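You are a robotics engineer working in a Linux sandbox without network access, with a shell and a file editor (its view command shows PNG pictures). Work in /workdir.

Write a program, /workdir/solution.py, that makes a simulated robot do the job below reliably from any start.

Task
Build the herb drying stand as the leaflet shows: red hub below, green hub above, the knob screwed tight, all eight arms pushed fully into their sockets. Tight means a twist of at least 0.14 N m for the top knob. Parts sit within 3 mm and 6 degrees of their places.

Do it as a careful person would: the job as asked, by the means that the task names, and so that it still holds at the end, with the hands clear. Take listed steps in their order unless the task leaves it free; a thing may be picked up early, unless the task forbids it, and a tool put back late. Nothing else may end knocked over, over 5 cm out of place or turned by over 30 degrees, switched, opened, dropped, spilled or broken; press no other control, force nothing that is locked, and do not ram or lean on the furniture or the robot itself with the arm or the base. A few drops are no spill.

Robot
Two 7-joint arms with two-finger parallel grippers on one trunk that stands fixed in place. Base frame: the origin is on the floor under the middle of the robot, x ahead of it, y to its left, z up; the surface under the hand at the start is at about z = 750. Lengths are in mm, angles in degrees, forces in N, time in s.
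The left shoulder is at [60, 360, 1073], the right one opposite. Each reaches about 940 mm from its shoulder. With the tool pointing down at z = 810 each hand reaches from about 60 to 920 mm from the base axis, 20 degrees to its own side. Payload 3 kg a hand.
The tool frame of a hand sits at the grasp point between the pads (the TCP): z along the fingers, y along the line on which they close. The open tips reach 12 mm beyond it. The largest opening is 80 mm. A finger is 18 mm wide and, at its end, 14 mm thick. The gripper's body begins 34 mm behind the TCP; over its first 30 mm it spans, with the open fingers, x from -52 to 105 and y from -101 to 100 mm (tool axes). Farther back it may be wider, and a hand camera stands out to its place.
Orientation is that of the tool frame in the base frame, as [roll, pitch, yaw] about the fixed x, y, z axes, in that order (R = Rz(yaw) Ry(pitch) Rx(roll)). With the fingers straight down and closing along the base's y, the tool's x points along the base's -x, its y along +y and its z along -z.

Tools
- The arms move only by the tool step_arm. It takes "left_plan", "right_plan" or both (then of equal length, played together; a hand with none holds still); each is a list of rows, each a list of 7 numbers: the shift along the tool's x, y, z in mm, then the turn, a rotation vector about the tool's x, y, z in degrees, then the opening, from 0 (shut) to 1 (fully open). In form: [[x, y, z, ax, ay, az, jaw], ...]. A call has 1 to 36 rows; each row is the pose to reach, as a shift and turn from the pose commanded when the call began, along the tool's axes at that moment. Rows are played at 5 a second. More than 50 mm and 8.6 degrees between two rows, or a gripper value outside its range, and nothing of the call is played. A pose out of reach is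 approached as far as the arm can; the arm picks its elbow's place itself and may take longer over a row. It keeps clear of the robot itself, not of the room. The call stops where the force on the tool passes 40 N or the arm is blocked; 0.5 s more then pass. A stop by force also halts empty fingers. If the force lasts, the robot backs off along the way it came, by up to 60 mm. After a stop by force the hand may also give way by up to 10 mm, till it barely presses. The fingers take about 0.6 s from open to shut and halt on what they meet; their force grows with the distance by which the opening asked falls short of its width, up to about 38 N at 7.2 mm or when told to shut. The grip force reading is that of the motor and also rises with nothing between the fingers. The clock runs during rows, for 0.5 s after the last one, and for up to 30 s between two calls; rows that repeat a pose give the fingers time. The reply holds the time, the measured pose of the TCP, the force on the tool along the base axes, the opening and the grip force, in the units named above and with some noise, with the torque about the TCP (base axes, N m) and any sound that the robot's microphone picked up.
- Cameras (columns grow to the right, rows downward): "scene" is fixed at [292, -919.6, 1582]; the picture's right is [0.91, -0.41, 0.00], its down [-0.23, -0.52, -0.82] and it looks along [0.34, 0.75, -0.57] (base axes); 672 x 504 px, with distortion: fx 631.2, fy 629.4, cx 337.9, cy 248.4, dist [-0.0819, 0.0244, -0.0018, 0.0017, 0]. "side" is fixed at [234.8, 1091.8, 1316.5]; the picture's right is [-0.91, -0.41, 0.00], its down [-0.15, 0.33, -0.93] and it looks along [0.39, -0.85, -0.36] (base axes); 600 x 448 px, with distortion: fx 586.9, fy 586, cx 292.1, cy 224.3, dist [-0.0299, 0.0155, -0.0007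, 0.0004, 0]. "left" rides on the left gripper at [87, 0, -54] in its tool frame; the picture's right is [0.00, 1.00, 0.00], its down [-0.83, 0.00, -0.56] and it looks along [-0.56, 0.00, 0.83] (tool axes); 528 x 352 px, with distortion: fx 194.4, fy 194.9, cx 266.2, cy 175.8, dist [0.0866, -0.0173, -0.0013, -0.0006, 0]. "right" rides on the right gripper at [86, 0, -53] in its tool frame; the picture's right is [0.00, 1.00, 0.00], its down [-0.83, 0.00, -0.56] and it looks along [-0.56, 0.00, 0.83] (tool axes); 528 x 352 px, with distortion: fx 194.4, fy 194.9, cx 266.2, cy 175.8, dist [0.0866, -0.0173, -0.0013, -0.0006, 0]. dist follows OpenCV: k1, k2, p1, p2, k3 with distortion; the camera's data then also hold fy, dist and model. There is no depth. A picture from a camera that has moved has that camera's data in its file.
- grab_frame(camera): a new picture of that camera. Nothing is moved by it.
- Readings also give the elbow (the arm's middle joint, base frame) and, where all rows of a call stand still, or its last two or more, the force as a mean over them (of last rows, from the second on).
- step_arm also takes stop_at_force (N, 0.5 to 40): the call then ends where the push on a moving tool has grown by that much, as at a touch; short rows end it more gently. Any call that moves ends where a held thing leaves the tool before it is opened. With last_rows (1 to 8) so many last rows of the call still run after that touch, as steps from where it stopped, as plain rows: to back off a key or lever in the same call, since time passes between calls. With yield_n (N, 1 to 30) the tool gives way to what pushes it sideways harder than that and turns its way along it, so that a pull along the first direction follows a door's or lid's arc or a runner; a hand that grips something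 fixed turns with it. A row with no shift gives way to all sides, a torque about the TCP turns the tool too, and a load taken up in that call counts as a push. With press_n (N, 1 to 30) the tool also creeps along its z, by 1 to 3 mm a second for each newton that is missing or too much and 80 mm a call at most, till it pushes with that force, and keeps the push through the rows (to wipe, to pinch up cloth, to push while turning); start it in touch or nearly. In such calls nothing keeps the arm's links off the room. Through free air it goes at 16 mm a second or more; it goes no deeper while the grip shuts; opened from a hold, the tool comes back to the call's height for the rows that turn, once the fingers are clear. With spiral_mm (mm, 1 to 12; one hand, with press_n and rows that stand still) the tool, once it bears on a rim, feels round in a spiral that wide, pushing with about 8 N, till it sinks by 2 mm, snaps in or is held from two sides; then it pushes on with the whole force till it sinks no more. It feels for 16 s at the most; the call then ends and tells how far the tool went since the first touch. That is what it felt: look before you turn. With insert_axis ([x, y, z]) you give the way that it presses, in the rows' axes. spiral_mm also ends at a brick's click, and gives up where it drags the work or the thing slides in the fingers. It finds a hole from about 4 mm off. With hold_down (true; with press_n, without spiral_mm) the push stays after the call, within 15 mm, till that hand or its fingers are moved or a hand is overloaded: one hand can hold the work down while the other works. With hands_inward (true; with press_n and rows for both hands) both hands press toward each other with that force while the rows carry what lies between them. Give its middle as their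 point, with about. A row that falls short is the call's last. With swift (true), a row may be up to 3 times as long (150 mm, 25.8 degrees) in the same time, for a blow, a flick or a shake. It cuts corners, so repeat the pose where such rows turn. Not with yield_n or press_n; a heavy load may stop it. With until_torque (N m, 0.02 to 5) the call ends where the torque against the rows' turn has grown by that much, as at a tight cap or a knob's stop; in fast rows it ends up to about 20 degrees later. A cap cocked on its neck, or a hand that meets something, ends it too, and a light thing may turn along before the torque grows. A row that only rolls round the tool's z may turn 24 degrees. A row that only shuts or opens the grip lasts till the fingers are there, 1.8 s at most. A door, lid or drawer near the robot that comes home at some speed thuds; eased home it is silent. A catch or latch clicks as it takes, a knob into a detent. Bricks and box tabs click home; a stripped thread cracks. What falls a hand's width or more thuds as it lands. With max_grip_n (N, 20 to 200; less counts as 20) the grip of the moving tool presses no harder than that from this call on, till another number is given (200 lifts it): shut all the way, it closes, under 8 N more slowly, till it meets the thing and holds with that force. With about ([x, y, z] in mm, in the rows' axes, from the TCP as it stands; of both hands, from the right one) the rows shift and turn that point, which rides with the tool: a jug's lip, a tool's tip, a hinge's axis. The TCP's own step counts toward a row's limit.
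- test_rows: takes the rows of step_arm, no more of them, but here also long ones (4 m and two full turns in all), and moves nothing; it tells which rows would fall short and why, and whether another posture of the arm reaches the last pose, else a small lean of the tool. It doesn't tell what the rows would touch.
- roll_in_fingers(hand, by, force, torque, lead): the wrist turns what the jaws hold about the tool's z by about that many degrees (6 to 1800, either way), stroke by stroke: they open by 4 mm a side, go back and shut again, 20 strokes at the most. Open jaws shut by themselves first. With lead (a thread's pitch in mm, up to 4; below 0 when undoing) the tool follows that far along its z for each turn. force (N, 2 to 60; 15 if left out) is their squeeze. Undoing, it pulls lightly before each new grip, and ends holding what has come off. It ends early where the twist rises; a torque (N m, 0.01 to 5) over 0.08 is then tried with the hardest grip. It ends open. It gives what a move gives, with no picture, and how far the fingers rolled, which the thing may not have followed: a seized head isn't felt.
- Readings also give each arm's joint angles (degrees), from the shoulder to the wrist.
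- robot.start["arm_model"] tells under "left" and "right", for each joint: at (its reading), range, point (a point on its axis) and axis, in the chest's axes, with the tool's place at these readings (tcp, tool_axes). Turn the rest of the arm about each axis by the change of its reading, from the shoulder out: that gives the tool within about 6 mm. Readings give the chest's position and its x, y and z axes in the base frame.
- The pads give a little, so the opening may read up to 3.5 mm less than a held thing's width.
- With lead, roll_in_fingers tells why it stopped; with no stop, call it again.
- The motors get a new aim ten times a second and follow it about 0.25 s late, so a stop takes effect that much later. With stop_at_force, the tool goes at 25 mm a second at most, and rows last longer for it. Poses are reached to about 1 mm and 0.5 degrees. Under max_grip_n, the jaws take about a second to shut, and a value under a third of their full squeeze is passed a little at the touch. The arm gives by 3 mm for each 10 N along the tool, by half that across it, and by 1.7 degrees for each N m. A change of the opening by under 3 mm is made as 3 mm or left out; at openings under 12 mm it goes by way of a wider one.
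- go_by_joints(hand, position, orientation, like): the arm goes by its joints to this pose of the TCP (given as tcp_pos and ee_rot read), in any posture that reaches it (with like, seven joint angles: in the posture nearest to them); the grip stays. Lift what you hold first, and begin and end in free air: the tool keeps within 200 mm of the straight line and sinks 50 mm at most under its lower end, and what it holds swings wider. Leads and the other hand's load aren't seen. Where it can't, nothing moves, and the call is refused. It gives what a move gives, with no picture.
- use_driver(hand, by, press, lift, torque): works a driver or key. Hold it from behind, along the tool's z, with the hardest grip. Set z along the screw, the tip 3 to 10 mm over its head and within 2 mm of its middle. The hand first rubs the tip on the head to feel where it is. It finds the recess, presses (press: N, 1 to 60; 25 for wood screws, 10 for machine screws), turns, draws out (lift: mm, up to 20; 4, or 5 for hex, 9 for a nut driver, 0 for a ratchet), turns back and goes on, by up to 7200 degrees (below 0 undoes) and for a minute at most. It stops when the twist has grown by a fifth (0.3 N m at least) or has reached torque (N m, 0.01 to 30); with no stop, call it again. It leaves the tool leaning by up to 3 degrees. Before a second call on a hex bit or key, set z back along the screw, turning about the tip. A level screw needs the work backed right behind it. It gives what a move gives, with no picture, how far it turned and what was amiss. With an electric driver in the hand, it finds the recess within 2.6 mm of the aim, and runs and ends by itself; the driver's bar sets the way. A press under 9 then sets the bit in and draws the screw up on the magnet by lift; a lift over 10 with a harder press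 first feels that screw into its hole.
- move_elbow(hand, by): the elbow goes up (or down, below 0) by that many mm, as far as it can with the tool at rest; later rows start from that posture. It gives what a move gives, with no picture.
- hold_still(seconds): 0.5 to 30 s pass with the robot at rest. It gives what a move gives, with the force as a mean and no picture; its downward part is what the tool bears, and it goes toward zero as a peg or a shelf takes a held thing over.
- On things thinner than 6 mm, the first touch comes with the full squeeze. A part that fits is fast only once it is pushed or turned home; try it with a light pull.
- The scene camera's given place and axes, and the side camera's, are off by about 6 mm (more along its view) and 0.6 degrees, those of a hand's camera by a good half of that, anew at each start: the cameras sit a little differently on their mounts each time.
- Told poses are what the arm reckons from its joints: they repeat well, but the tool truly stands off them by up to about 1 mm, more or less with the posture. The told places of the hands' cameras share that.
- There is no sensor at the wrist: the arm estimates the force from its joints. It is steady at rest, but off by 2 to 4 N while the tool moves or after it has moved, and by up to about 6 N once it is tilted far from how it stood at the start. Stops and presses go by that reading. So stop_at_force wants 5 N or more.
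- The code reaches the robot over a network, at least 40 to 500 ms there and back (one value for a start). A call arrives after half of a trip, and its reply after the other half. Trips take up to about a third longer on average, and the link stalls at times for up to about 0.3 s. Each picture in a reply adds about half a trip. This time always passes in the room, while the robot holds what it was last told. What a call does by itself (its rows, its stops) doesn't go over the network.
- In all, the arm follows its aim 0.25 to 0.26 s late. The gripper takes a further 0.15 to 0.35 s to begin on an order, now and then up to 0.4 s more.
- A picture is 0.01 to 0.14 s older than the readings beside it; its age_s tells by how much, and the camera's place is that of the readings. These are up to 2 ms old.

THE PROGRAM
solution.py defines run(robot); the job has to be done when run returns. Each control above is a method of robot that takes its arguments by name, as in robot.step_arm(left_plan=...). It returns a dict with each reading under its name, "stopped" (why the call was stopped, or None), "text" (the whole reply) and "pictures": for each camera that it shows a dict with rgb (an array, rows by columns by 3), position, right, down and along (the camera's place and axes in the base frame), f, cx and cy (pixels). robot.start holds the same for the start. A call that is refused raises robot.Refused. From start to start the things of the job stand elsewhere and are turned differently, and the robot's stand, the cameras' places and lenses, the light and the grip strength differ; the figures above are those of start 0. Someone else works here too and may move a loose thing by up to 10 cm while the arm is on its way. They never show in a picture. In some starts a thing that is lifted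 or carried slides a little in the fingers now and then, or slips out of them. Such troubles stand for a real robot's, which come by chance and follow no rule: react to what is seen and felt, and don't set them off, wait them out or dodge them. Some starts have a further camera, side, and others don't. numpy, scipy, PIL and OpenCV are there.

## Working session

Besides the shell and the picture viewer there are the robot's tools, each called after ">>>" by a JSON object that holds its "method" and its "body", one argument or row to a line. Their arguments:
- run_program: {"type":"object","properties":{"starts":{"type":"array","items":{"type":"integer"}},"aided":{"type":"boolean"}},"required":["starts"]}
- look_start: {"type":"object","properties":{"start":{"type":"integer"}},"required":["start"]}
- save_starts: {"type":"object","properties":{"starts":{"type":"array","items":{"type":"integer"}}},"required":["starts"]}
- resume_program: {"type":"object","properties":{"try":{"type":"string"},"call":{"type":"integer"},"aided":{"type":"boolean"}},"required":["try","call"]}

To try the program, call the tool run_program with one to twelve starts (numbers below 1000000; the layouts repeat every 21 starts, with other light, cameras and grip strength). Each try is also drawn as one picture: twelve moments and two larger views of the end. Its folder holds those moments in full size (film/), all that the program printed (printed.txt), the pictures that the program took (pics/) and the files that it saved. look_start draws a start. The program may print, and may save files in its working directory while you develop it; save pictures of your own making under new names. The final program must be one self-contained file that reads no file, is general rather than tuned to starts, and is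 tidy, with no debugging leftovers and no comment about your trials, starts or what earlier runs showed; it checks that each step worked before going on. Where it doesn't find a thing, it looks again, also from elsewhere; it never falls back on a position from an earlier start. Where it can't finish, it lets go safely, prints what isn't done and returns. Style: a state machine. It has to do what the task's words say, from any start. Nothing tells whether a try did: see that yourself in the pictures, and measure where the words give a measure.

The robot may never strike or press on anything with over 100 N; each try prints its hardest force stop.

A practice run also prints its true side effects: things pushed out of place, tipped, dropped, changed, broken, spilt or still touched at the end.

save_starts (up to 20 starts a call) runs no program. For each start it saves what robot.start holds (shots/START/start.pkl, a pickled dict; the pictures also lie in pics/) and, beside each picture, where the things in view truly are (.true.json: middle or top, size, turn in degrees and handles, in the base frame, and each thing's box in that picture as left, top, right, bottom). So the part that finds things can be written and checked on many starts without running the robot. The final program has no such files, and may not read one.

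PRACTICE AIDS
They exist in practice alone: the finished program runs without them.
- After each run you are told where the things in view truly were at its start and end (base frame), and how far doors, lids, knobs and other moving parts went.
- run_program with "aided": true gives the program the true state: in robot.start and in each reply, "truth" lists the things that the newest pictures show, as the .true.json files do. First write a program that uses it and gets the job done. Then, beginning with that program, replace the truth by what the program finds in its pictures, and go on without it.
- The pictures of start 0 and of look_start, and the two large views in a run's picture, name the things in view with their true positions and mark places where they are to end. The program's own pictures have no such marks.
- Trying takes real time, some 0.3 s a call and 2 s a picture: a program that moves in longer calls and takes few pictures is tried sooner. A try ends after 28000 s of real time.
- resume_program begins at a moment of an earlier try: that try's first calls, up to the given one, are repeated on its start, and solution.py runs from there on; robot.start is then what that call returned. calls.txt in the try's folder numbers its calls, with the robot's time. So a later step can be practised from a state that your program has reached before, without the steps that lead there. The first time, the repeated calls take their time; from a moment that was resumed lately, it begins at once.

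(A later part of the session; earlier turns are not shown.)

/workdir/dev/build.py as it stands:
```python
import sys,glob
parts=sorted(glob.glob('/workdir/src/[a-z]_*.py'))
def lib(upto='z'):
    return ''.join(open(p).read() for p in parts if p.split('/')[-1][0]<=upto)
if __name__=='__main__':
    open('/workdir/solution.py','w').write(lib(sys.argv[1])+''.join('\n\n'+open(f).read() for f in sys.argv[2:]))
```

View /tmp/a.png

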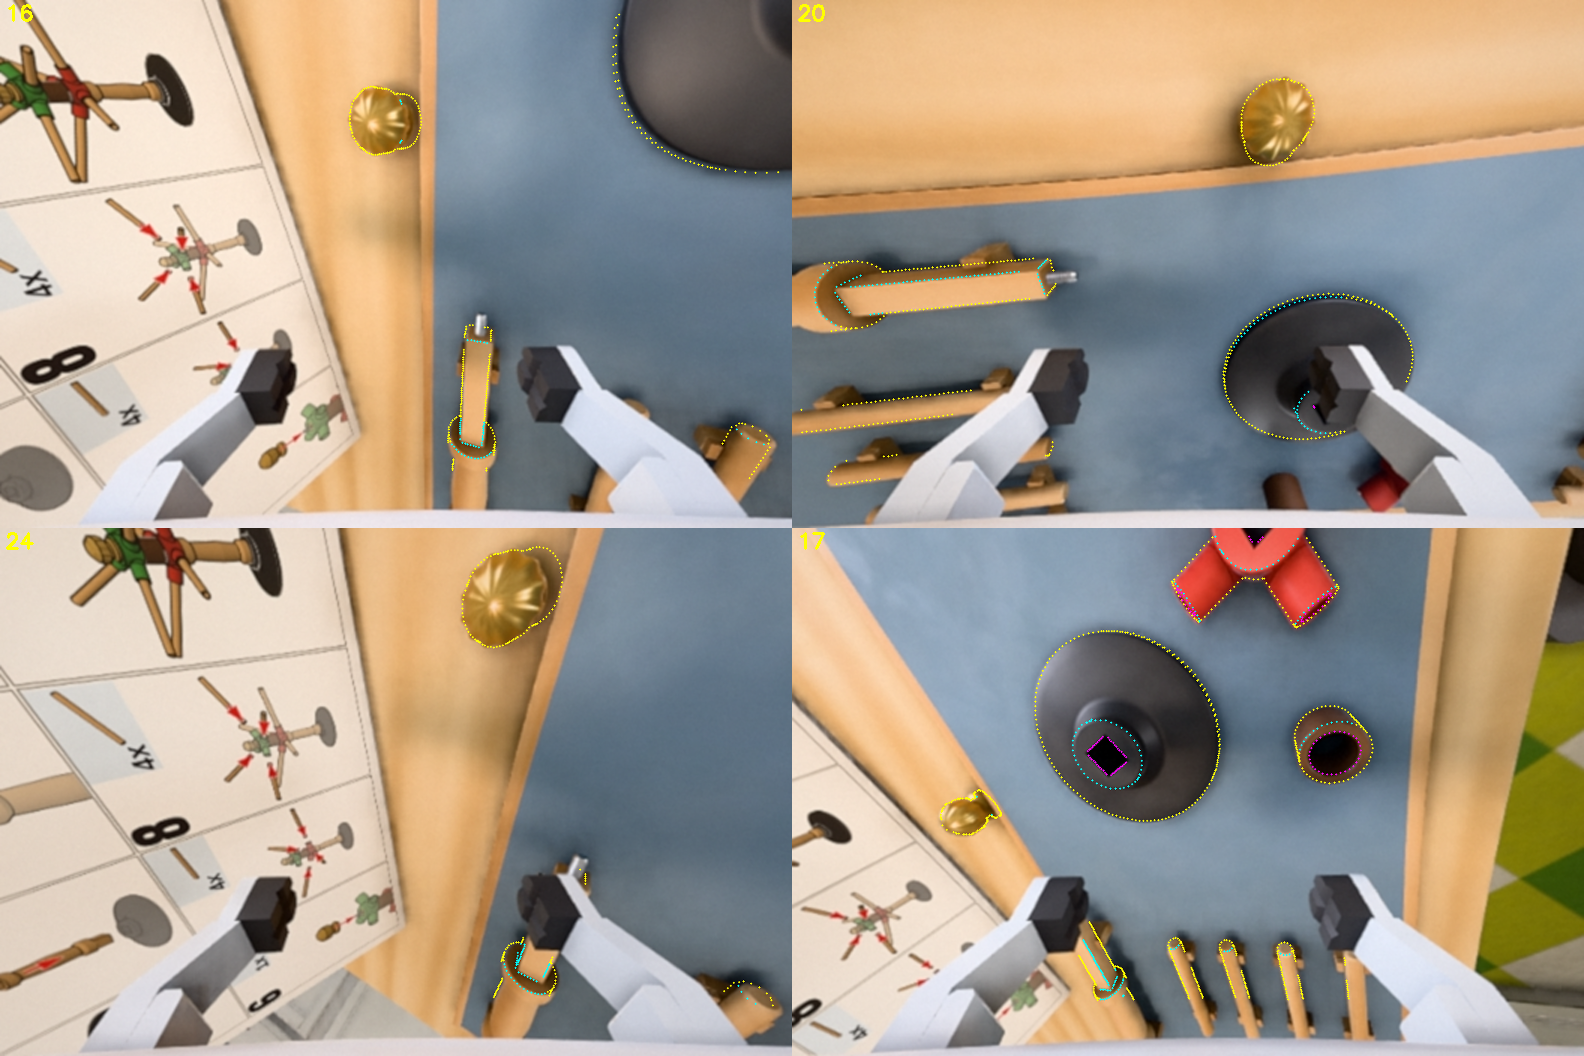

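```bash
cd /workdir && grep -n -E "PRINT|TEST|==|STOP" runs/040_start403/log.txt | cut -c1-170 | head -120
```

```text
1:[   0|   0.0|c0|v-1] == survey post
8:[ 413|  19.1|c9|v2] == learn_cameras post
16:[ 542|  78.5|c21|v7] == learn_cameras post
24:[ 654| 122.3|c34|v12] == place_foot post
32:[ 694| 159.4|c49|v15] == gather post
42:[ 771| 200.3|c66|v18] == fetch post
50:[ 802| 226.3|c80|v21] == put_in post
70:[ 884| 265.2|c107|v33] PRINT post: in place
71:[ 884| 265.2|c107|v33] == fetch red
79:[ 914| 294.1|c121|v36] == put_in red
99:[ 987| 329.0|c145|v48] PRINT red: in place
100:[ 987| 329.0|c145|v48] == fetch spacer
110:[1090| 375.3|c167|v52] == put_in spacer
114:[1140| 396.9|c174|v54] PRINT put_in: the spacer is not clearly seen in the fingers
115:[1140| 396.9|c174|v54] == recover spacer
129:[1200| 431.3|c187|v57] == put_in spacer
142:[1308| 469.2|c200|v61] PRINT put_in: the post and the spacer are not clearly seen together
143:[1308| 469.2|c200|v61] == recover spacer
157:[1347| 495.0|c211|v64] == put_in spacer
161:[1383| 520.6|c221|v66] PRINT put_in: the spacer is not clearly seen in the fingers
162:[1383| 520.6|c221|v66] == recover spacer
163:[1383| 520.6|c221|v66] == lay_down spacer
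164:[1398| 534.0|c225|v66]   STOP step_arm stopped in row 4 (left hand): the force on the tool changed by as much as was asked; the commanded pose now lies on the row's l
165:[1399| 538.4|c227|v66] == recover spacer
180:[1432| 563.1|c238|v69] == fetch spacer
190:[1483| 617.6|c258|v73] == put_in spacer
210:[1534| 654.5|c282|v85] PRINT spacer: in place
211:[1534| 654.5|c282|v85] == fetch green
219:[1561| 680.8|c296|v88] == put_in green
239:[1633| 713.1|c319|v100] PRINT green: in place
240:[1633| 713.1|c319|v100] == fetch knob
248:[1690| 747.1|c334|v103] == put_in knob
266:[1769| 776.0|c354|v113] PRINT knob: in place
267:[1769| 776.0|c354|v113] == tighten red arm 1
279:[1950| 948.6|c370|v117]   STOP roll_in_fingers the twist at the wrist rose to the torque asked for [array([1.5, 1.1, 0.2]), array([-1.3,  2.6,  2. ])]
283:[1965| 978.2|c373|v118]   STOP roll_in_fingers the twist at the wrist rose to the torque asked for [array([1.5, 1.3, 0. ]), array([-3.2,  0.6,  0.3])]
287:[1966| 992.8|c375|v119] PRINT knob: tight
288:[1966| 992.8|c375|v119] == fetch red arm 1
297:[2042|1026.9|c389|v122] == put_in red arm 1
317:[2126|1057.9|c414|v134] PRINT red arm 1: in place
318:[2126|1057.9|c414|v134] == fetch red arm 2
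327:[2266|1110.4|c433|v137] TEST laid
336:[2628|1185.3|c450|v140] TEST moved loosely
337:[2628|1185.3|c450|v140] == recover red arm 2
352:[2714|1215.4|c463|v143] == fetch red arm 2
361:[2932|1293.3|c481|v146] == put_in red arm 2
380:[3009|1324.7|c504|v157] PRINT red arm 2: in place
381:[3009|1324.7|c504|v157] == fetch red arm 3
390:[3091|1369.3|c521|v160] == put_in red arm 3
412:[3225|1409.9|c546|v172] PRINT red arm 3: in place
413:[3225|1409.9|c546|v172] == fetch red arm 4
422:[3327|1460.0|c562|v175] == put_in red arm 4
439:[3384|1491.9|c586|v186] PRINT red arm 4: in place
440:[3384|1491.9|c586|v186] == fetch green arm 1
450:[3486|1558.8|c609|v189] TEST laid
451:[3486|1558.8|c609|v189] == recover green arm 1
469:[3558|1590.0|c620|v192] == fetch green arm 1
477:[3998|1632.5|c626|v193] PRINT fetch: the arm lies where no hand can take it
478:[3998|1632.5|c626|v193] == recover green arm 1
496:[4047|1692.1|c636|v196] == fetch green arm 1
508:[4262|1753.1|c648|v199] == put_in green arm 1
528:[4302|1781.5|c671|v211] PRINT green arm 1: in place
529:[4302|1781.5|c671|v211] == fetch green arm 2
541:[4507|1881.6|c690|v214] PRINT fetch: the arm had to be moved first
542:[4507|1881.6|c690|v214] == recover green arm 2
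604:[4606|1973.8|c715|v220] == fetch green arm 1
614:[4700|2059.9|c733|v223] PRINT fetch: the arm had to be moved first
615:[4700|2059.9|c733|v223] == recover green arm 1
636:[4745|2101.4|c747|v227] == fetch green arm 1
646:[4842|2190.2|c766|v230] PRINT fetch: the arm had to be moved first
647:[4842|2190.2|c766|v230] == recover green arm 1
665:[4883|2220.3|c778|v233] == fetch green arm 1
675:[4982|2315.2|c797|v236] PRINT fetch: the arm had to be moved first
676:[4982|2315.2|c797|v236] == recover green arm 1
694:[5019|2345.4|c809|v239] == fetch green arm 1
704:[5122|2443.7|c829|v242] PRINT fetch: the arm had to be moved first
705:[5122|2443.7|c829|v242] == recover green arm 1
726:[5173|2487.4|c842|v246] == fetch green arm 1
736:[5273|2580.4|c862|v249] PRINT fetch: the arm had to be moved first
737:[5273|2580.4|c862|v249] == recover green arm 1
755:[5311|2608.5|c872|v252] == fetch green arm 1
765:[5417|2696.8|c892|v255] PRINT fetch: the arm had to be moved first
766:[5417|2696.8|c892|v255] == recover green arm 1
784:[5453|2722.8|c902|v258] == fetch green arm 1
794:[5549|2814.9|c922|v261] PRINT fetch: the arm had to be moved first
795:[5549|2814.9|c922|v261] == recover green arm 1
816:[5596|2856.3|c938|v265] == fetch green arm 1
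826:[5700|2943.0|c955|v268] PRINT fetch: the arm had to be moved first
827:[5700|2943.0|c955|v268] == give_up green arm 1
828:[5702|2946.1|c957|v268] PRINT Not done: green arm 1, green arm 2, green arm 3, green arm 4
```

```bash
cd /workdir && grep -n -E "PRINT|TEST|==|STOP|in joint" runs/040_start405/log.txt | cut -c1-200 | sed -n 20,170p
```

```text
181:[1361| 614.0|c263|v90] PRINT knob: in place
182:[1361| 614.0|c263|v90] == tighten red arm 1
194:[1535| 789.4|c279|v94]   STOP roll_in_fingers the twist at the wrist rose to the torque asked for [array([-1. , -0.1, -0.7]), array([-1.8, -1. ,  0.1])]
198:[1546| 817.6|c282|v95]   STOP roll_in_fingers the twist at the wrist rose to the torque asked for [array([-1. ,  0. , -0.8]), array([-0.5,  0.7,  0.5])]
202:[1548| 832.3|c284|v96] PRINT knob: tight
203:[1548| 832.3|c284|v96] == fetch red arm 1
212:[1610| 869.4|c297|v99] == put_in red arm 1
232:[1692| 910.0|c320|v111] PRINT red arm 1: in place
233:[1692| 910.0|c320|v111] == fetch red arm 2
241:[1777| 949.8|c332|v113]   STOP step_arm stopped in row 3 (left hand): the held thing left the tool; the commanded pose is now the measured one [array([-1.2,  0.1, -0.1]), array([0. , 0.7, 1.1])]
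242:[1777| 951.9|c332|v113] PRINT fetch: the left hand was held up lifting the arm: stopped in row 3 (left hand): the held thing left the tool; the commanded pose is now the measured one
243:[1777| 951.9|c332|v113] == recover red arm 2
256:[1849| 998.2|c349|v116]   in joint red arm 1 0.83 -0.6
257:[1857| 998.2|c349|v116]   in joint red arm 2 0.07 0.0
260:[1876|1018.1|c355|v117] == fetch red arm 2
269:[1936|1056.9|c366|v120] == put_in red arm 2
284:[1994|1086.5|c379|v126] TEST short
287:[2019|1094.1|c384|v128] PRINT put_in: the red arm 2 is not seen in its place
288:[2019|1094.1|c384|v128] == recover red arm 2
301:[2110|1130.0|c395|v131]   in joint red arm 1 0.74 0.0
302:[2118|1130.0|c395|v131]   in joint red arm 2 0.82 0.0
305:[2145|1151.6|c401|v132]   in joint red arm 2 0.51 -0.1
313:[2282|1182.3|c412|v135] == fetch red arm 2
322:[2403|1245.1|c425|v138] == put_in red arm 2
326:[2420|1252.2|c428|v139] PRINT put_in: the red and the arm are not clearly seen together
327:[2420|1252.2|c428|v139] == recover red arm 2
328:[2420|1252.2|c428|v139] == lay_down red arm 2
329:[2474|1273.0|c433|v139] == recover red arm 2
342:[2550|1304.7|c443|v142]   in joint red arm 1 0.95 0.0
343:[2558|1304.7|c443|v142]   in joint red arm 2 0.77 7.4
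346:[2577|1322.5|c449|v143]   in joint red arm 2 0.43 0.7
354:[2674|1349.4|c459|v146] == fetch red arm 2
363:[2983|1424.6|c475|v149] == put_in red arm 2
387:[3147|1476.1|c496|v159] PRINT put_in: the red arm 2 has shifted in the fingers
388:[3147|1476.1|c496|v159] == recover red arm 2
509:[3396|1547.9|c508|v162]   in joint red arm 1 0.87 -0.4
510:[3401|1547.9|c508|v162]   in joint red arm 2 0.79 0.8
513:[3424|1573.5|c511|v163]   in joint red arm 2 0.88 1.2
514:[3424|1573.5|c511|v163] == put_in red arm 3
515:[3446|1595.0|c518|v163] PRINT put_in: the red arm 3 could not be put in as it was held
516:[3446|1595.0|c518|v163] == recover red arm 3
529:[3492|1623.2|c529|v166]   in joint red arm 2 0.79 1.7
530:[3497|1623.2|c529|v166]   in joint red arm 1 0.84 -1.3
531:[3501|1623.2|c529|v166]   in joint red arm 3 0.05 -0.0
532:[3501|1623.2|c529|v166] == fetch red arm 3
541:[3614|1687.8|c542|v169] == put_in red arm 3
560:[3674|1739.4|c570|v181] PRINT red arm 3: in place
561:[3674|1739.4|c570|v181] == fetch red arm 4
570:[3729|1786.3|c586|v184] == put_in red arm 4
591:[3794|1831.4|c612|v196] PRINT red arm 4: in place
592:[3794|1831.4|c612|v196] == fetch green arm 1
604:[3896|1901.5|c628|v199] == put_in green arm 1
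624:[3955|1943.2|c652|v211] PRINT green arm 1: in place
625:[3955|1943.2|c652|v211] == fetch green arm 2
634:[4002|1988.5|c668|v214] == put_in green arm 2
645:[4029|2014.8|c681|v219] TEST short
648:[4038|2022.5|c686|v221] PRINT green arm 2: in place
649:[4038|2022.5|c686|v221] == fetch green arm 3
658:[4086|2069.7|c702|v224] == put_in green arm 3
678:[4134|2106.9|c725|v236] PRINT green arm 3: in place
679:[4134|2106.9|c725|v236] == fetch green arm 4
690:[4184|2168.2|c747|v240] == put_in green arm 4
706:[4225|2201.3|c763|v247] TEST short
709:[4236|2209.1|c768|v249] PRINT green arm 4: in place
710:[4236|2209.1|c768|v249] == inspect None
723:[4280|2248.1|c778|v252]   in joint green arm 4 0.91 2.7
726:[4289|2262.7|c780|v253]   in joint green arm 4 0.92 5.2
727:[4290|2262.7|c780|v253]   in joint green arm 3 0.78 0.4
728:[4291|2262.7|c780|v253]   in joint green arm 2 0.88 1.9
729:[4293|2262.7|c780|v253]   in joint green arm 1 0.86 -1.4
730:[4295|2262.7|c780|v253]   in joint red arm 4 0.95 0.3
731:[4297|2262.7|c780|v253]   in joint red arm 3 0.94 0.7
732:[4299|2262.7|c780|v253]   in joint red arm 2 0.86 10.0
735:[4314|2287.5|c785|v254]   in joint red arm 2 0.81 5.6
736:[4316|2287.5|c785|v254]   in joint red arm 1 0.8 1.1
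737:[4318|2287.5|c785|v254]   in joint red arm 2 0.64 -1.0
740:[4326|2298.1|c787|v255]   in joint red arm 2 0.87 9.2
741:[4326|2298.1|c787|v255] PRINT inspect: the red arm 2 is not in its place
742:[4326|2298.1|c787|v255] == recover red arm 2
755:[4371|2340.4|c798|v258]   in joint green arm 3 0.81 0.6
756:[4372|2340.4|c798|v258]   in joint green arm 2 0.85 1.9
757:[4374|2340.4|c798|v258]   in joint green arm 1 0.87 -0.5
758:[4375|2340.4|c798|v258]   in joint red arm 4 0.86 -0.3
759:[4377|2340.4|c798|v258]   in joint red arm 3 0.82 -0.2
760:[4379|2340.4|c798|v258]   in joint red arm 1 0.86 -1.0
761:[4381|2340.4|c798|v258]   in joint red arm 2 0.6 2.2
764:[4399|2372.8|c803|v259]   in joint red arm 2 0.79 1.6
772:[4428|2400.0|c812|v262] == fetch green arm 4
796:[4561|2556.9|c865|v273]   STOP go_by_joints stopped (right hand): the force on the tool passed its limit at 40 N (the readings are from after the stop); the commanded pose is now the measured one 
798:[4561|2558.8|c865|v273] PRINT fetch: the right arm did not get through: stopped (right hand): the force on the tool passed its limit at 40 N (the readings are from after the stop); the commanded p
799:[4561|2558.8|c865|v273] == recover green arm 4
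891:[4659|2636.0|c875|v276]   in joint red arm 2 0.85 0.2
892:[4660|2636.0|c875|v276]   in joint green arm 3 0.86 -0.1
893:[4662|2636.0|c875|v276]   in joint green arm 2 0.9 -0.4
894:[4663|2636.0|c875|v276]   in joint green arm 1 0.88 -0.4
895:[4665|2636.0|c875|v276]   in joint red arm 4 0.77 0.2
896:[4666|2636.0|c875|v276]   in joint red arm 3 0.92 -1.1
897:[4667|2636.0|c875|v276]   in joint red arm 1 0.84 1.7
898:[4669|2636.0|c875|v276]   in joint green arm 4 0.64 0.0
903:[4678|2660.4|c878|v277]   in joint green arm 4 0.89 0.4
904:[4678|2660.4|c878|v277] == inspect None
958:[4734|2690.2|c886|v280]   in joint green arm 4 0.99 0.0
959:[4736|2690.2|c886|v280]   in joint red arm 2 0.46 -0.9
963:[4753|2724.0|c888|v281]   in joint red arm 2 0.86 -0.0
964:[4755|2724.0|c888|v281]   in joint green arm 3 0.92 0.5
965:[4756|2724.0|c888|v281]   in joint green arm 2 0.96 0.3
966:[4758|2724.0|c888|v281]   in joint green arm 1 0.87 -0.0
967:[4760|2724.0|c888|v281]   in joint red arm 4 0.91 0.8
968:[4761|2724.0|c888|v281]   in joint red arm 3 0.98 -1.0
969:[4762|2724.0|c888|v281]   in joint red arm 1 0.87 2.1
972:[4767|2739.1|c890|v281] PRINT The stand is built.
```

```bash
cd /workdir && sed -n 508,604p runs/040_start403/log.txt | cut -c1-190
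```

```text
[4262|1753.1|c648|v199] == put_in green arm 1
[4268|1757.8|c651|v200]   measure arm [200] 0.99 [65] [-0.77 -0.01  0.63 -0.01 -0.7   0.07]
[4268|1757.8|c651|v200]   fit [200] green [0.88] [43] [-0.17  0.56 -0.   -0.43  0.14 -3.49] arm [0.97] [67] [-0.29 -0.01  0.3   0.    0.11 -0.01]
[4268|1757.8|c651|v200]   gauge doubt 1.51
[4270|1759.8|c653|v201]   fit [201] green [0.93] [42] [ 0.19 -0.07  0.47  0.01 -0.02  0.66] arm [0.88] [67] [ 0.42  0.06  0.43 -0.01  0.33 -0.05]
[4270|1759.8|c653|v201]   gauge doubt 1.257
[4273|1759.8|c653|v201]   vantage right n6 far235 rise22 head-75 lean45 2.8s
[4279|1766.5|c656|v202]   fit [201, 202] green [0.94, 0.96] [ 42 115] [ 0.3  -0.    0.04  0.   -0.16  0.29] arm [0.9, 0.93] [67 97] [ 0.45 -0.03  0.42  0.01  0.37 -0.04]
[4279|1766.5|c656|v202]   gauge doubt 0.337
[4282|1766.5|c656|v202]   vantage right n6 far253 rise29 head-74 lean27 2.6s
[4286|1770.9|c658|v203]   fit [201, 202, 203] green [0.93, 0.96, 0.88] [ 43 115 159] [ 0.02  0.27 -0.07  0.06 -0.05  0.02] arm [0.93, 0.93, 0.9] [ 67  97 100] [-0.1  -0.01  0.12  0.   -0.07 
[4286|1770.9|c658|v203]   gauge doubt 0.244
[4289|1773.0|c661|v205]   fit [202, 204, 205] green [0.95, 0.88, 0.95] [115 161  50] [-0.35  0.23  0.3   0.08  0.04  0.28] arm [0.94, 0.93, 0.93] [ 97 100  63] [ 0.15  0.06 -0.23 -0.03  0.06
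[4289|1773.0|c661|v205]   gauge doubt 0.235
[4293|1775.5|c664|v207]   fit [206, 207] green [0.96, 0.87] [ 71 139] [-0.05  0.25  0.43 -0.1   0.03 -0.28] arm [1.0, 0.92] [50 88] [ 0.24  0.03 -0.32 -0.01 -0.07  0.02]
[4293|1775.5|c664|v207]   height 11.9 told 11.9 F [1.4, 2.8, 0.9]
[4298|1778.3|c667|v209]   fit [208, 209] green [0.88, 0.81] [108 139] [ 0.14 -0.07  0.23 -0.34  0.04 -0.16] arm [0.97, 0.96] [38 75] [-0.06 -0.02 -0.19  0.01 -0.18 -0.04]
[4298|1778.3|c667|v209]   height -1.3 told -1.8 F [2.9, 2.8, 0.3]
[4302|1781.5|c671|v211]   measure green [210, 211] 0.86 [118 159] [-0.12  0.27  0.03  0.01  0.04 -0.19]
[4302|1781.5|c671|v211]   measure arm [210, 211] 0.91 [87 95] [-0.13  0.01 -0.67  1.8  -2.78 -0.  ]
[4302|1781.5|c671|v211] PRINT green arm 1: in place
[4302|1781.5|c671|v211] == fetch green arm 2
[4334|1781.5|c671|v211]   plan arm [659.16  38.38 765.08] NONE
[4371|1781.5|c671|v211]   plan arm [659.16  38.38 765.08] left c7.6 w11.1 lean100 z56 tilt10/10 gc1.3
[4388|1815.6|c673|v211]   vantage left n6 far151 rise73 head44 lean20 3.0s
[4394|1825.0|c677|v212]   measure arm [212] 1.00 [116] [ 1.02  0.33 -0.01 -0.    0.08  0.01]
[4396|1825.0|c677|v212]   located arm [659.41  39.53 765.  ] [ 0.5   0.87 -0.  ]
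[4409|1825.0|c677|v212]   plan arm [659.41  39.53 765.  ] NONE
[4443|1825.0|c677|v212]   plan arm [659.41  39.53 765.  ] NONE
[4476|1825.0|c677|v212]   plan arm [659.41  39.53 765.  ] left c7.3 w11.1 lean90 z45 tilt0/0 gc0.3
[4492|1865.0|c681|v213]   measure arm [212, 213] 1.00 [117 111] [ 0.07 -0.13  0.56  0.01 -0.02  0.  ]
[4494|1869.4|c684|v213]   took 10.8 30.8
[4497|1872.0|c686|v214]   measure arm [214] 0.99 [71] [-1.01 -0.16 -0.87  0.09  0.44  0.1 ]
[4507|1881.6|c690|v214] PRINT fetch: the arm had to be moved first
[4507|1881.6|c690|v214] == recover green arm 2
[4511|1884.9|c692|v214]   vantage right n6 far221 rise63 head-111 lean23 2.6s
[4516|1890.7|c695|v215]   measure foot [215] 0.69 [869] [ 0.02 -0.13 -0.15  0.25  0.08  0.91]
[4517|1890.7|c695|v215]   measure foot [215] 0.35 [816] [  -2.27   -0.79    0.08    0.31    0.21 -179.6 ]
[4517|1890.7|c695|v215]   measure foot [215] 0.27 [785] [  -1.33   -3.13   -0.35   -0.5     0.04 -171.01]
[4518|1890.7|c695|v215]   measure foot [215] 0.21 [782] [  -1.69   -2.09   -0.14   -0.49    0.16 -159.79]
[4518|1890.7|c695|v215]   measure foot [215] 0.22 [759] [  -2.1    -2.42   -0.08   -0.49    0.3  -150.61]
[4518|1890.7|c695|v215]   measure foot [215] 0.24 [770] [   1.05    0.06    0.11    0.15   -0.89 -139.44]
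[4519|1890.7|c695|v215]   measure foot [215] 0.24 [761] [  -1.86   -0.23    0.14    0.1    -0.01 -129.63]
[4519|1890.7|c695|v215]   measure foot [215] 0.30 [789] [   0.3    -0.25    0.16   -0.05   -0.74 -120.42]
[4520|1890.7|c695|v215]   measure foot [215] 0.34 [814] [   0.37   -1.25    0.16   -0.31   -0.78 -109.83]
[4520|1890.7|c695|v215]   measure foot [215] 0.41 [826] [  0.33  -0.88   0.25  -0.27  -0.55 -99.5 ]
[4520|1890.7|c695|v215]   measure foot [215] 0.73 [788] [ -0.18  -0.55   0.14  -0.18  -0.6  -88.12]
[4521|1890.7|c695|v215]   measure foot [215] 0.45 [825] [ -0.49  -0.79   0.25  -0.02  -0.29 -80.84]
[4521|1890.7|c695|v215]   measure foot [215] 0.39 [860] [ -0.36  -0.26   0.12  -0.05  -0.38 -70.39]
[4521|1890.7|c695|v215]   measure foot [215] 0.37 [890] [ -0.3    0.38  -0.19  -0.25  -0.51 -60.78]
[4522|1890.7|c695|v215]   measure foot [215] 0.32 [900] [ -0.25   0.28  -0.24  -0.25  -0.41 -50.48]
[4522|1890.7|c695|v215]   measure foot [215] 0.32 [922] [ -0.34   0.18  -0.22  -0.09  -0.25 -39.73]
[4522|1890.7|c695|v215]   measure foot [215] 0.34 [935] [ -0.13   0.17  -0.27  -0.08  -0.16 -30.11]
[4523|1890.7|c695|v215]   measure foot [215] 0.37 [933] [ -0.03   0.19  -0.31   0.    -0.08 -19.76]
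[4523|1890.7|c695|v215]   measure foot [215] 0.40 [918] [-0.06  0.07 -0.3   0.07  0.03 -9.27]
[4524|1890.7|c695|v215]   measure foot [215] 0.69 [869] [ 0.02 -0.14 -0.14  0.25  0.08  0.91]
[4524|1890.7|c695|v215]   measure foot [215] 0.47 [901] [ 0.03  0.08 -0.35  0.19  0.16  9.17]
[4524|1890.7|c695|v215]   measure foot [215] 0.40 [911] [ 0.14  0.21 -0.44  0.19  0.3  20.53]
[4525|1890.7|c695|v215]   measure foot [215] 0.37 [911] [ 0.04  0.14 -0.42  0.26  0.39 30.23]
[4525|1890.7|c695|v215]   measure foot [215] 0.33 [909] [-0.08 -0.12 -0.36  0.31  0.54 41.57]
[4525|1890.7|c695|v215]   measure foot [215] 0.32 [903] [-0.01  0.01 -0.35  0.42  0.58 50.24]
[4526|1890.7|c695|v215]   measure foot [215] 0.29 [916] [-0.05 -0.14 -0.18  0.57  0.46 60.18]
[4526|1890.7|c695|v215]   measure foot [215] 0.34 [926] [ 0.03 -0.06 -0.04  0.48  0.2  70.85]
[4526|1890.7|c695|v215]   measure foot [215] 0.30 [917] [ 0.26 -0.19 -0.04  0.26 -0.04 80.48]
[4527|1890.7|c695|v215]   measure foot [215] 0.56 [815] [ 1.75  0.82 -0.21  1.18  0.26 92.06]
[4527|1890.7|c695|v215]   measure foot [215] 0.41 [830] [ 0.69  0.66 -0.19  0.62 -0.19 98.96]
[4528|1890.7|c695|v215]   measure foot [215] 0.30 [863] [  1.11   0.59  -0.06   0.64  -0.33 110.79]
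[4528|1890.7|c695|v215]   measure foot [215] 0.24 [883] [  2.53   0.35  -0.26   0.62  -0.65 120.62]
[4529|1890.7|c695|v215]   measure foot [215] 0.23 [893] [  2.24   0.03  -0.08   0.52  -0.71 130.85]
[4529|1890.7|c695|v215]   measure foot [215] 0.25 [864] [  1.63  -0.25   0.08   0.27  -0.55 140.41]
[4530|1890.7|c695|v215]   measure foot [215] 0.24 [849] [  1.36  -1.26  -0.04  -0.    -0.5  149.96]
[4530|1890.7|c695|v215]   measure foot [215] 0.26 [849] [ -1.93  -0.92   0.07   0.07   0.26 160.09]
[4530|1890.7|c695|v215]   measure foot [215] 0.24 [847] [ -2.17   1.5    0.     0.57   0.33 170.35]
[4531|1890.7|c695|v215]   measure post [215] 0.74 [669] [ 0.35 -0.26  0.08 -0.37  0.02  0.1 ]
[4531|1890.7|c695|v215]   measure foot [215] 0.98 [130] [ 0.15  0.2  -0.07 -0.08 -0.33 -0.  ]
[4534|1890.7|c695|v215]   vantage right n6 far198 rise54 head114 lean48 3.1s
[4547|1913.2|c697|v216]   measure foot [215, 216] 0.79 [802 940] [-0.22  0.57 -0.2  -0.05  0.01  0.24]
[4548|1913.2|c697|v216]   measure post [215, 216] 0.75 [673 802] [-0.16 -0.11 -0.18 -0.1   0.1  -0.  ]
[4548|1913.2|c697|v216]   measure foot [215, 216] 0.99 [130 138] [ 0.03  0.13 -0.09 -0.   -0.47 -0.  ]
[4551|1913.2|c697|v216]   vantage right n6 far249 rise58 head-20 lean39 3.0s
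[4561|1923.8|c700|v217]   measure foot [215, 216, 217] 0.78 [802 940 929] [ 0.24  0.03  0.05  0.02 -0.02 -0.01]
[4562|1923.8|c700|v217]   measure post [215, 216, 217] 0.74 [670 801 783] [-0.19  0.1  -0.06  0.05  0.07 -0.04]
[4563|1923.8|c700|v217]   measure foot [215, 216, 217] 0.98 [130 138 149] [ 0.    0.11 -0.05 -0.09 -0.24  0.01]
[4565|1923.8|c700|v217]   in joint green arm 1 0.24 0.0
[4567|1923.8|c700|v217]   vantage right n6 far128 rise65 head62 lean15 2.3s
[4573|1938.1|c703|v218]   measure green [218] 0.96 [138] [-0.84  0.27  0.04 -0.14  0.25 -2.28]
[4574|1938.1|c703|v218]   in joint green arm 1 0.04 0.0
[4576|1938.1|c703|v218]   in joint red arm 4 0.79 -1.3
[4578|1938.1|c703|v218]   in joint red arm 3 0.92 -0.8
[4581|1938.1|c703|v218]   in joint red arm 2 0.79 -1.3
[4583|1938.1|c703|v218]   in joint red arm 1 0.93 -0.8
[4584|1938.1|c703|v218]   in joint green arm 1 0.2 0.0
[4590|1953.4|c705|v218]   vantage left n6 far283 rise86 head-41 lean29 0.6s
[4594|1959.1|c709|v219] stock [('foot', 751, -51, 769), ('red', 751, -51, 905), ('green', 751, -51, 961), ('spacer', 751, -51, 933), ('knob', 751, -51, 992), ('post', 751, -51, 865), ('arm',
[4600|1964.8|c711|v219]   vantage right n6 far319 rise87 head-162 lean25 3.2s
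[4606|1973.8|c715|v220] stock [('foot', 751, -51, 769), ('red', 751, -51, 905), ('green', 751, -51, 961), ('spacer', 751, -51, 933), ('knob', 751, -51, 992), ('post', 751, -51, 865), ('arm',
[4606|1973.8|c715|v220] == fetch green arm 1
```

```bash
cd /workdir && sed -n 269,346p runs/040_start405/log.txt | cut -c1-190; sed -n 1,400p src/d_vision.py | grep -n "^def \|^class \|    def "
```

```text
[1936|1056.9|c366|v120] == put_in red arm 2
[1946|1064.5|c369|v121]   measure arm [121] 0.94 [71] [-0.1  -0.02  0.22 -0.01 -1.21  0.03]
[1947|1064.5|c369|v121]   fit [121] red [0.98] [51] [-0.17  0.07 -0.19 -0.06 -0.09 -0.74] arm [0.94] [71] [-0.08 -0.04  0.01  0.01 -0.22 -0.01]
[1947|1064.5|c369|v121]   gauge doubt 1.984
[1952|1067.0|c371|v122]   measure red [122] 0.77 [85] [-0.09 -0.39 -0.65  0.85  0.82  0.43]
[1952|1067.0|c371|v122]   fit [122] red [0.7] [85] [ 0.12  0.02  0.12 -0.09  0.45  0.21] arm [0.92] [71] [ 0.14  0.01 -0.03 -0.01 -0.62  0.03]
[1952|1067.0|c371|v122]   gauge doubt 1.635
[1963|1067.0|c371|v122]   vantage right n6 far250 rise51 head-60 lean23 10.8s
[1971|1077.1|c374|v123]   fit [122, 123] red [0.74, 0.86] [ 83 112] [-0.26 -0.07  0.33 -0.18 -0.01  0.06] arm [0.91, 0.99] [71 87] [-0.14 -0.    0.32  0.    1.08 -0.01]
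[1971|1077.1|c374|v123]   gauge doubt 0.344
[1979|1077.1|c374|v123]   vantage right n6 far251 rise55 head-34 lean35 8.1s
[1987|1083.5|c376|v124]   fit [122, 123, 124] red [0.74, 0.86, 0.91] [ 82 113 130] [ 0.06 -0.27 -0.08 -0.02 -0.08 -0.01] arm [0.9, 1.0, 0.94] [ 70  88 102] [-0.32 -0.09  0.16  0.02  0.03  0.
[1987|1083.5|c376|v124]   gauge doubt 0.235
[1994|1086.5|c379|v126]   fit [123, 125, 126] red [0.86, 0.88, 0.71] [112 118  58] [-0.16 -0.34  0.06  0.01 -0.08 -0.08] arm [1.0, 0.99, 0.94] [ 87 102  71] [ 0.08  0.08  0.07 -0.01 -0.08 -0
[1994|1086.5|c379|v126]   gauge doubt 0.238
[1994|1086.5|c379|v126] TEST short
[2016|1094.1|c384|v128]   measure red [127, 128] 0.75 [ 99 131] [-0.03  0.07 -0.22  0.01 -0.17 -0.4 ]
[2019|1094.1|c384|v128]   measure arm [127, 128] 0.72 [ 94 100] [-0.17  0.09  3.96 -1.79 -3.37  0.  ]
[2019|1094.1|c384|v128] PRINT put_in: the red arm 2 is not seen in its place
[2019|1094.1|c384|v128] == recover red arm 2
[2042|1104.2|c386|v128]   vantage right n6 far220 rise61 head135 lean24 18.6s
[2049|1111.5|c389|v129]   measure foot [129] 0.87 [706] [ 1.36  1.03 -0.23  0.23 -0.01  0.84]
[2051|1111.5|c389|v129]   measure post [129] 0.85 [568] [ 0.63 -0.1  -0.19 -0.04 -0.29 -0.01]
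[2051|1111.5|c389|v129]   measure foot [129] 0.98 [140] [ 0.04  0.01 -0.1   0.09 -0.22  0.  ]
[2063|1111.5|c389|v129]   vantage right n6 far230 rise59 head-116 lean20 12.2s
[2075|1121.3|c392|v130]   measure foot [129, 130] 0.87 [704 764] [-0.66 -1.43  0.01 -0.38  0.11 -0.15]
[2079|1121.3|c392|v130]   measure post [129, 130] 0.84 [564 604] [ 0.7   0.22 -0.28  0.09 -0.27 -0.07]
[2079|1121.3|c392|v130]   measure foot [129, 130] 0.99 [139 158] [-0.02 -0.16 -0.25  0.2  -0.34 -0.  ]
[2086|1121.3|c392|v130]   vantage right n6 far218 rise39 head-161 lean32 7.1s
[2096|1130.0|c395|v131]   measure foot [129, 130, 131] 0.88 [704 759 819] [-0.78 -0.17  0.09 -0.09  0.11 -0.05]
[2100|1130.0|c395|v131]   measure post [129, 130, 131] 0.85 [565 600 652] [ 0.09  0.02 -0.19  0.02  0.   -0.05]
[2101|1130.0|c395|v131]   measure foot [129, 130, 131] 0.96 [140 158 166] [ 0.22  0.04 -0.37  0.11 -0.28 -0.  ]
[2110|1130.0|c395|v131]   in joint red arm 1 0.74 0.0
[2118|1130.0|c395|v131]   in joint red arm 2 0.82 0.0
[2133|1141.6|c397|v131]   vantage left n6 far128 rise25 head149 lean36 9.7s
[2141|1151.6|c401|v132]   measure red [132] 0.82 [140] [-0.61 -0.23 -0.17 -0.13 -0.02  0.12]
[2145|1151.6|c401|v132]   in joint red arm 2 0.51 -0.1
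[2149|1151.6|c401|v132]   vantage left n6 far261 rise85 head102 lean28 4.2s
[2156|1157.3|c403|v133] stock [('foot', 754, -15, 769), ('red', 754, -15, 905), ('green', 753, -15, 961), ('spacer', 754, -15, 933), ('knob', 754, -15, 992), ('post', 753, -15, 864), ('arm',
[2172|1161.5|c404|v133]   vantage right n6 far316 rise83 head-127 lean29 14.3s
[2195|1170.8|c408|v134] stock [('foot', 754, -15, 769), ('red', 754, -15, 905), ('green', 753, -15, 961), ('spacer', 754, -15, 933), ('knob', 754, -15, 992), ('post', 753, -15, 864), ('arm',
[2200|1170.8|c408|v134]   vantage right n6 far282 rise84 head-119 lean29 5.8s
[2212|1182.3|c412|v135] stock [('foot', 754, -15, 769), ('red', 754, -15, 905), ('green', 753, -15, 961), ('spacer', 754, -15, 933), ('knob', 754, -15, 992), ('post', 753, -15, 864), ('arm',
[2282|1182.3|c412|v135] stock [('foot', 754, -15, 769), ('red', 754, -15, 905), ('green', 753, -15, 961), ('spacer', 754, -15, 933), ('knob', 754, -15, 992), ('post', 753, -15, 864), ('arm',
[2282|1182.3|c412|v135] == fetch red arm 2
[2320|1182.3|c412|v135]   plan arm [723.38 244.93 772.86] left c2.3 w11.1 lean70 z58 tilt20/57 gc0.0
[2349|1211.0|c413|v135]   vantage left n6 far129 rise66 head-135 lean4 19.3s
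[2353|1219.9|c416|v136]   measure arm [136] 1.00 [108] [ 0.07  0.24  0.06  0.   -0.01  0.14]
[2362|1219.9|c416|v136]   located arm [723.64 244.85 773.06] [-0. -1.  0.]
[2389|1219.9|c416|v136]   plan arm [723.64 244.85 773.06] left c2.1 w11.1 lean70 z58 tilt20/57 gc0.0
[2397|1236.2|c420|v137]   measure arm [136, 137] 0.99 [107 116] [ 0.22 -0.13  0.11 -0.03  0.09  0.  ]
[2400|1242.2|c423|v137]   took 11.2 22.1
[2403|1245.1|c425|v138]   measure arm [138] 0.96 [71] [-0.52 -0.12 -0.53  0.01  0.84  0.05]
[2403|1245.1|c425|v138] == put_in red arm 2
[2415|1252.2|c428|v139]   measure arm [139] 0.93 [73] [ 0.44 -0.02  1.06 -0.03 -0.94  0.09]
[2420|1252.2|c428|v139]   measure red [139] 0.41 [42] [ 0.55 -0.26  0.08  0.35  0.58  0.16]
[2420|1252.2|c428|v139]   fit [139] red [0.41] [42] [ 0.63 -0.31  0.11  0.42  0.63  0.18] arm [0.94] [73] [ 0.1   0.01  0.21 -0.   -0.44 -0.01]
[2420|1252.2|c428|v139] PRINT put_in: the red and the arm are not clearly seen together
[2420|1252.2|c428|v139] == recover red arm 2
[2420|1252.2|c428|v139] == lay_down red arm 2
[2474|1273.0|c433|v139] == recover red arm 2
[2492|1279.1|c435|v139]   vantage right n6 far216 rise63 head-147 lean34 12.0s
[2498|1286.5|c438|v140]   measure foot [140] 0.90 [717] [-1.05 -1.58 -0.23  0.29 -0.3  -0.43]
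[2500|1286.5|c438|v140]   measure post [140] 0.90 [596] [-0.27  0.3  -0.12  0.11  0.08  0.03]
[2501|1286.5|c438|v140]   measure foot [140] 0.93 [121] [ 0.14  0.   -0.14  0.02 -0.19 -0.01]
[2513|1286.5|c438|v140]   vantage right n6 far205 rise52 head125 lean54 12.1s
[2522|1295.3|c440|v141]   measure foot [140, 141] 0.87 [715 789] [ 0.25  0.82  0.17  0.27 -0.08  0.22]
[2525|1295.3|c440|v141]   measure post [140, 141] 0.84 [594 636] [-0.04 -0.1  -0.01  0.02 -0.02  0.  ]
[2525|1295.3|c440|v141]   measure foot [140, 141] 0.96 [121 156] [ 0.27  0.   -0.17  0.08 -0.66 -0.  ]
[2537|1295.3|c440|v141]   vantage right n6 far229 rise57 head-36 lean43 11.2s
[2545|1304.7|c443|v142]   measure foot [140, 141, 142] 0.88 [717 789 722] [ 0.33  0.5   0.26  0.02 -0.07  0.02]
[2547|1304.7|c443|v142]   measure post [140, 141, 142] 0.86 [595 635 591] [ 0.04  0.17 -0.13  0.06 -0.02  0.02]
[2547|1304.7|c443|v142]   measure foot [140, 141, 142] 0.96 [121 155 134] [ 0.28  0.   -0.18  0.13 -0.3   0.01]
[2550|1304.7|c443|v142]   in joint red arm 1 0.95 0.0
[2558|1304.7|c443|v142]   in joint red arm 2 0.77 7.4
[2571|1314.8|c445|v142]   vantage left n6 far133 rise15 head147 lean46 8.0s
[2576|1322.5|c449|v143]   measure red [143] 0.82 [147] [-0.61 -0.01  0.29  0.17 -0.18 -0.11]
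[2577|1322.5|c449|v143]   in joint red arm 2 0.43 0.7
7:def ramp(value, none, full):
11:def likeness(rgb, colour):
36:def camera_pose(picture):
40:def behind(eye, points, bodies, tools, grow):
50:def hand_bodies(widths, side):
55:class View:
58:    def __init__(self, picture, side, tools, widths, mounts, gains):
67:    def eye(self):
70:    def project(self, points):
80:    def within(self, pixels, margin=5):
83:    def sample(self, pixels):
87:    def hidden(self, points, bodies):
91:class Edges:
94:    def __init__(self, view, eye, body, others):
126:    def search(self, span):
134:        def at(values, k):
154:    def slopes(self, T):
161:class Free:
166:    def __init__(self, bodies, spread, pivot=None, riders=()):
173:    def place(self, step):
179:    def in_view(self):
182:    def match(self, views=slice(None)):
187:    def lever(self, point, tools):
199:def fit(views, free, others=(), spans=(6, 4, 3, 2, 2), told_mount=None):
245:def measure(views, free, others=(), tries=6, enough=0.85, hints=()):
```

```bash
cd /workdir && OMP_NUM_THREADS=1 python3 dev/show.py 040_start405 127 128 129 130 131 132; sed -n 91,260p src/d_vision.py
```

```text
class Edges:
    """The edges that a body should show in a view, and what the picture has near them."""

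    def __init__(self, view, eye, body, others):
        self.view, self.shape = view, body.shape
        placed = body.placed(view.tools)
        T = inverse(eye) @ placed
        origin = inverse(T)[:3, 3]
        rows, keep = body.shape.edges(origin)
        seen = apply(T, rows[:, :3])
        keep &= (seen[:, 2] > 15) & view.within(view.project(seen))
        rows = rows[keep]
        reach = np.linalg.norm(rows[:, :3] - origin, axis=1)
        rays = unit(rows[:, :3] - origin)
        keep = ~body.shape.hit(origin, rays, reach - 0.5, -0.15)
        keep[keep] = ~view.hidden(apply(placed, rows[keep, :3]), [b for b in others if b is not body])
        keep &= np.linalg.norm(np.cross(rays, rows[:, 3:6]), axis=1) > 0.15
        rows, rays = rows[keep], rays[keep]

        across = unit(np.cross(rays, rows[:, 3:6]))
        one, two = (body.shape.hit(origin, unit(rays + s * across * 1.5 / view.lens[0, 0]), 1e4) for s in (1, -1))
        across[np.where(rows[:, 9] == HOLE, np.sum(across * rows[:, 6:9], 1) < 0, one & ~two)] *= -1
        keep = rows[:, 9] != SMOOTH
        keep[~keep] = ~body.shape.hit(origin, unit(rays + across * 0.3 / view.lens[0, 0])[~keep], 1e4)
        rows, across = rows[keep], across[keep]
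        self.hole = rows[:, 9] == HOLE
        self.outline = (one != two)[keep] & ~self.hole

        self.points = apply(T, rows[:, :3])
        self.pixels = view.project(self.points)
        along = view.project(apply(T, rows[:, :3] + 0.1 * rows[:, 3:6])) - self.pixels
        self.normals = unit(along[:, ::-1] * (1, -1))
        outward = view.project(apply(T, rows[:, :3] + 0.1 * across)) - self.pixels
        self.normals *= np.where(np.sum(outward * self.normals, 1) < 0, -1, 1)[:, None]

    def search(self, span):
        """For each point the offset (px) of the best edge within span along its normal, and its weight."""
        steps = np.arange(-span - 3, span + 3.01, 0.5)
        line = self.pixels[:, None] + steps[:, None] * self.normals[:, None]
        along = (self.normals[:, ::-1] * (1, -1))[:, None]
        profile = sum(self.view.sample(line + k * along) for k in (-1, 0, 1)) / 3
        n = len(steps) - 10

        def at(values, k):
            return values[:, 5 + k:5 + k + n]

        change = (at(profile, 2) - at(profile, -2)) / 2 + at(profile, 1) - at(profile, -1)
        strength = np.linalg.norm(change, axis=2)
        like = likeness(profile, self.shape.colour)
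        inner, outer = (at(like, -3) + at(like, -5)) / 2, (at(like, 3) + at(like, 5)) / 2
        fits = 0.1 + 0.4 * np.maximum(inner, outer)
        fits = np.where(self.outline[:, None], (0.05 + inner) * (1 - 0.75 * outer), fits)
        fits = np.where(self.hole[:, None], (change.sum(2) < 0) * (0.3 + 0.7 * inner), fits)
        worth = fits * ramp(strength, 6, 40)
        peak = np.zeros_like(strength, bool)
        peak[:, 1:-1] = (strength[:, 1:-1] >= strength[:, :-2]) & (strength[:, 1:-1] > strength[:, 2:])
        offsets = steps[5:-5]
        best = np.argmax(peak * worth * strength ** 0.3 * np.exp(-(offsets / span) ** 2), 1).clip(1, n - 2)
        row = np.arange(len(best))
        a, b, c = (strength[row, best + k] for k in (-1, 0, 1))
        fine = 0.25 * np.clip((a - c) / np.minimum(a - 2 * b + c, -1e-6), -1, 1)
        return offsets[best] + fine, (peak * worth)[row, best]

    def slopes(self, T):
        """How the points move along their normals (px) as a frame at T (camera's frame) shifts and turns."""
        gradient = np.column_stack([np.sum((self.view.project(self.points + 0.05 * d) - self.pixels) * self.normals, 1)
                                    for d in (X, Y, Z)]) / 0.05 @ T[:3, :3]
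        return np.hstack([gradient, np.radians(np.cross(apply(inverse(T), self.points), gradient))])


class Free:
    """Bodies whose common pose is to be measured, and how far it may be off along and about the axes of pivot.

    Riders move with them, but their edges are not looked at."""

    def __init__(self, bodies, spread, pivot=None, riders=()):
        self.bodies, self.riders, self.spread = bodies, list(riders), np.asarray(spread, float)
        self.pivot = bodies[0].T @ shift(z=MIDDLE[bodies[0].kind]) if pivot is None else pivot
        self.rests = [inverse(self.pivot) @ body.T for body in bodies + self.riders]
        self.step = np.zeros(6)
        self.tally = np.zeros((1, 2))   # for each view, how many edge points were expected and how many found

    def place(self, step):
        self.step = step
        for body, rest in zip(self.bodies + self.riders, self.rests):
            body.T = self.pivot @ nudge(step) @ rest

    @property
    def in_view(self):
        return self.tally[:, 0].sum() >= 30

    def match(self, views=slice(None)):
        """The share of the expected edges that were found."""
        expected, found = self.tally[views].sum(0)
        return found / max(expected, 20)

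    def lever(self, point, tools):
        """How a point (base frame) that rides with the bodies moves with their step."""
        T = self.bodies[0].placed(tools) @ inverse(self.rests[0])
        return T[:3, :3] @ np.hstack([np.eye(3), np.radians(np.cross(np.eye(3), apply(inverse(T), point))).T])


# How far a camera's pose and the outlines (px) may be off: in any view, and in that of a hand on what it holds.
VIEW_SPREAD = np.array([0.75, 0.75, 0.75, 0.1, 0.1, 0.1, 0.15])
OWN_SPREAD = np.array([0.3, 0.3, 0.3, 0.08, 0.08, 0.08, 0.15])
MOUNT_SPREAD = np.array([4.0, 4.0, 5.0, 0.4, 0.4, 0.4])


def fit(views, free, others=(), spans=(6, 4, 3, 2, 2), told_mount=None):
    """Moves the free bodies until their edges lie on those of the views; gives the covariance of their steps.

    With told_mount, the mount of the views' camera is measured too."""
    moving = [body for f in free for body in f.bodies]
    others = moving + [body for body in others if body not in moving]
    lead = 6 * len(free) + 6
    cameras = [OWN_SPREAD if any(body.hand == view.side for body in moving) else VIEW_SPREAD for view in views]
    spread = np.concatenate([f.spread for f in free] + [MOUNT_SPREAD] + cameras)
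    drift = np.zeros((len(views), 7))
    mounts, side = views[0].mounts, views[0].side
    for span in spans:
        off = np.zeros(6) if told_mount is None else between(told_mount, mounts[side])
        H = np.diag(spread ** -2.0)
        pull = -np.concatenate([f.step for f in free] + [off, drift.ravel()]) / spread ** 2
        for i, f in enumerate(free):
            f.tally = np.zeros((len(views), 2))
            for (v, view), (body, rest) in product(enumerate(views), zip(f.bodies, f.rests)):
                eye = view.eye @ nudge(drift[v, :6])
                edges = Edges(view, eye, body, others)
                if len(edges.points) < 4:
                    continue
                offset, weight = edges.search(span + 1.5 * body.shape.roughness)
                miss = offset - drift[v, 6] * edges.outline
                J = np.zeros((len(miss), len(spread)))
                J[:, 6 * i:6 * i + 6] = edges.slopes(inverse(eye) @ body.placed(view.tools) @ inverse(rest))
                camera = -edges.slopes(HERE)
                J[:, lead - 6:lead] = camera * (told_mount is not None)
                J[:, lead + 7 * v:lead + 7 * v + 7] = np.column_stack([camera, edges.outline])
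                plain = edges.outline | edges.hole
                slack = 1 + body.shape.roughness * view.lens[0, 0] / edges.points[:, 2]
                found = ramp(weight, 0.02, 0.25) * ramp(np.abs(miss) / slack, 1.6, 0.8)
                f.tally[v] += plain.sum(), found[plain].sum()
                weight = weight / (1 + (miss / slack / (0.3 * span)) ** 2) ** 1.5 / (0.7 * slack) ** 2
                H += J.T @ (J * weight[:, None])
                pull += J.T @ (weight * miss)
        variances = np.linalg.inv(H)
        step = variances @ pull
        drift += step[lead:].reshape(-1, 7)
        if told_mount is not None:
            mounts[side] = mounts[side] @ nudge(step[lead - 6:lead])
        for i, f in enumerate(free):
            f.place(f.step + step[6 * i:6 * i + 6])
    return variances


def measure(views, free, others=(), tries=6, enough=0.85, hints=()):
    """Fits from the believed pose, then from the hinted steps and others near it as long as the match is poor.

    Gives the best match."""
    guesses = np.random.default_rng(tries).normal(size=(tries - 1, 6)) * free.spread * 0.7
    best = None
    for step in (free.step, *hints, *(free.step + guesses)):
        free.place(step)
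        fit(views, [free], others)
        if best is None or free.match() > best[0] + 0.01:
            best = free.match(), free.step, free.tally
        if best[0] > enough:
            break
    free.place(best[1])
    free.tally = best[2]
    return best[0]
```

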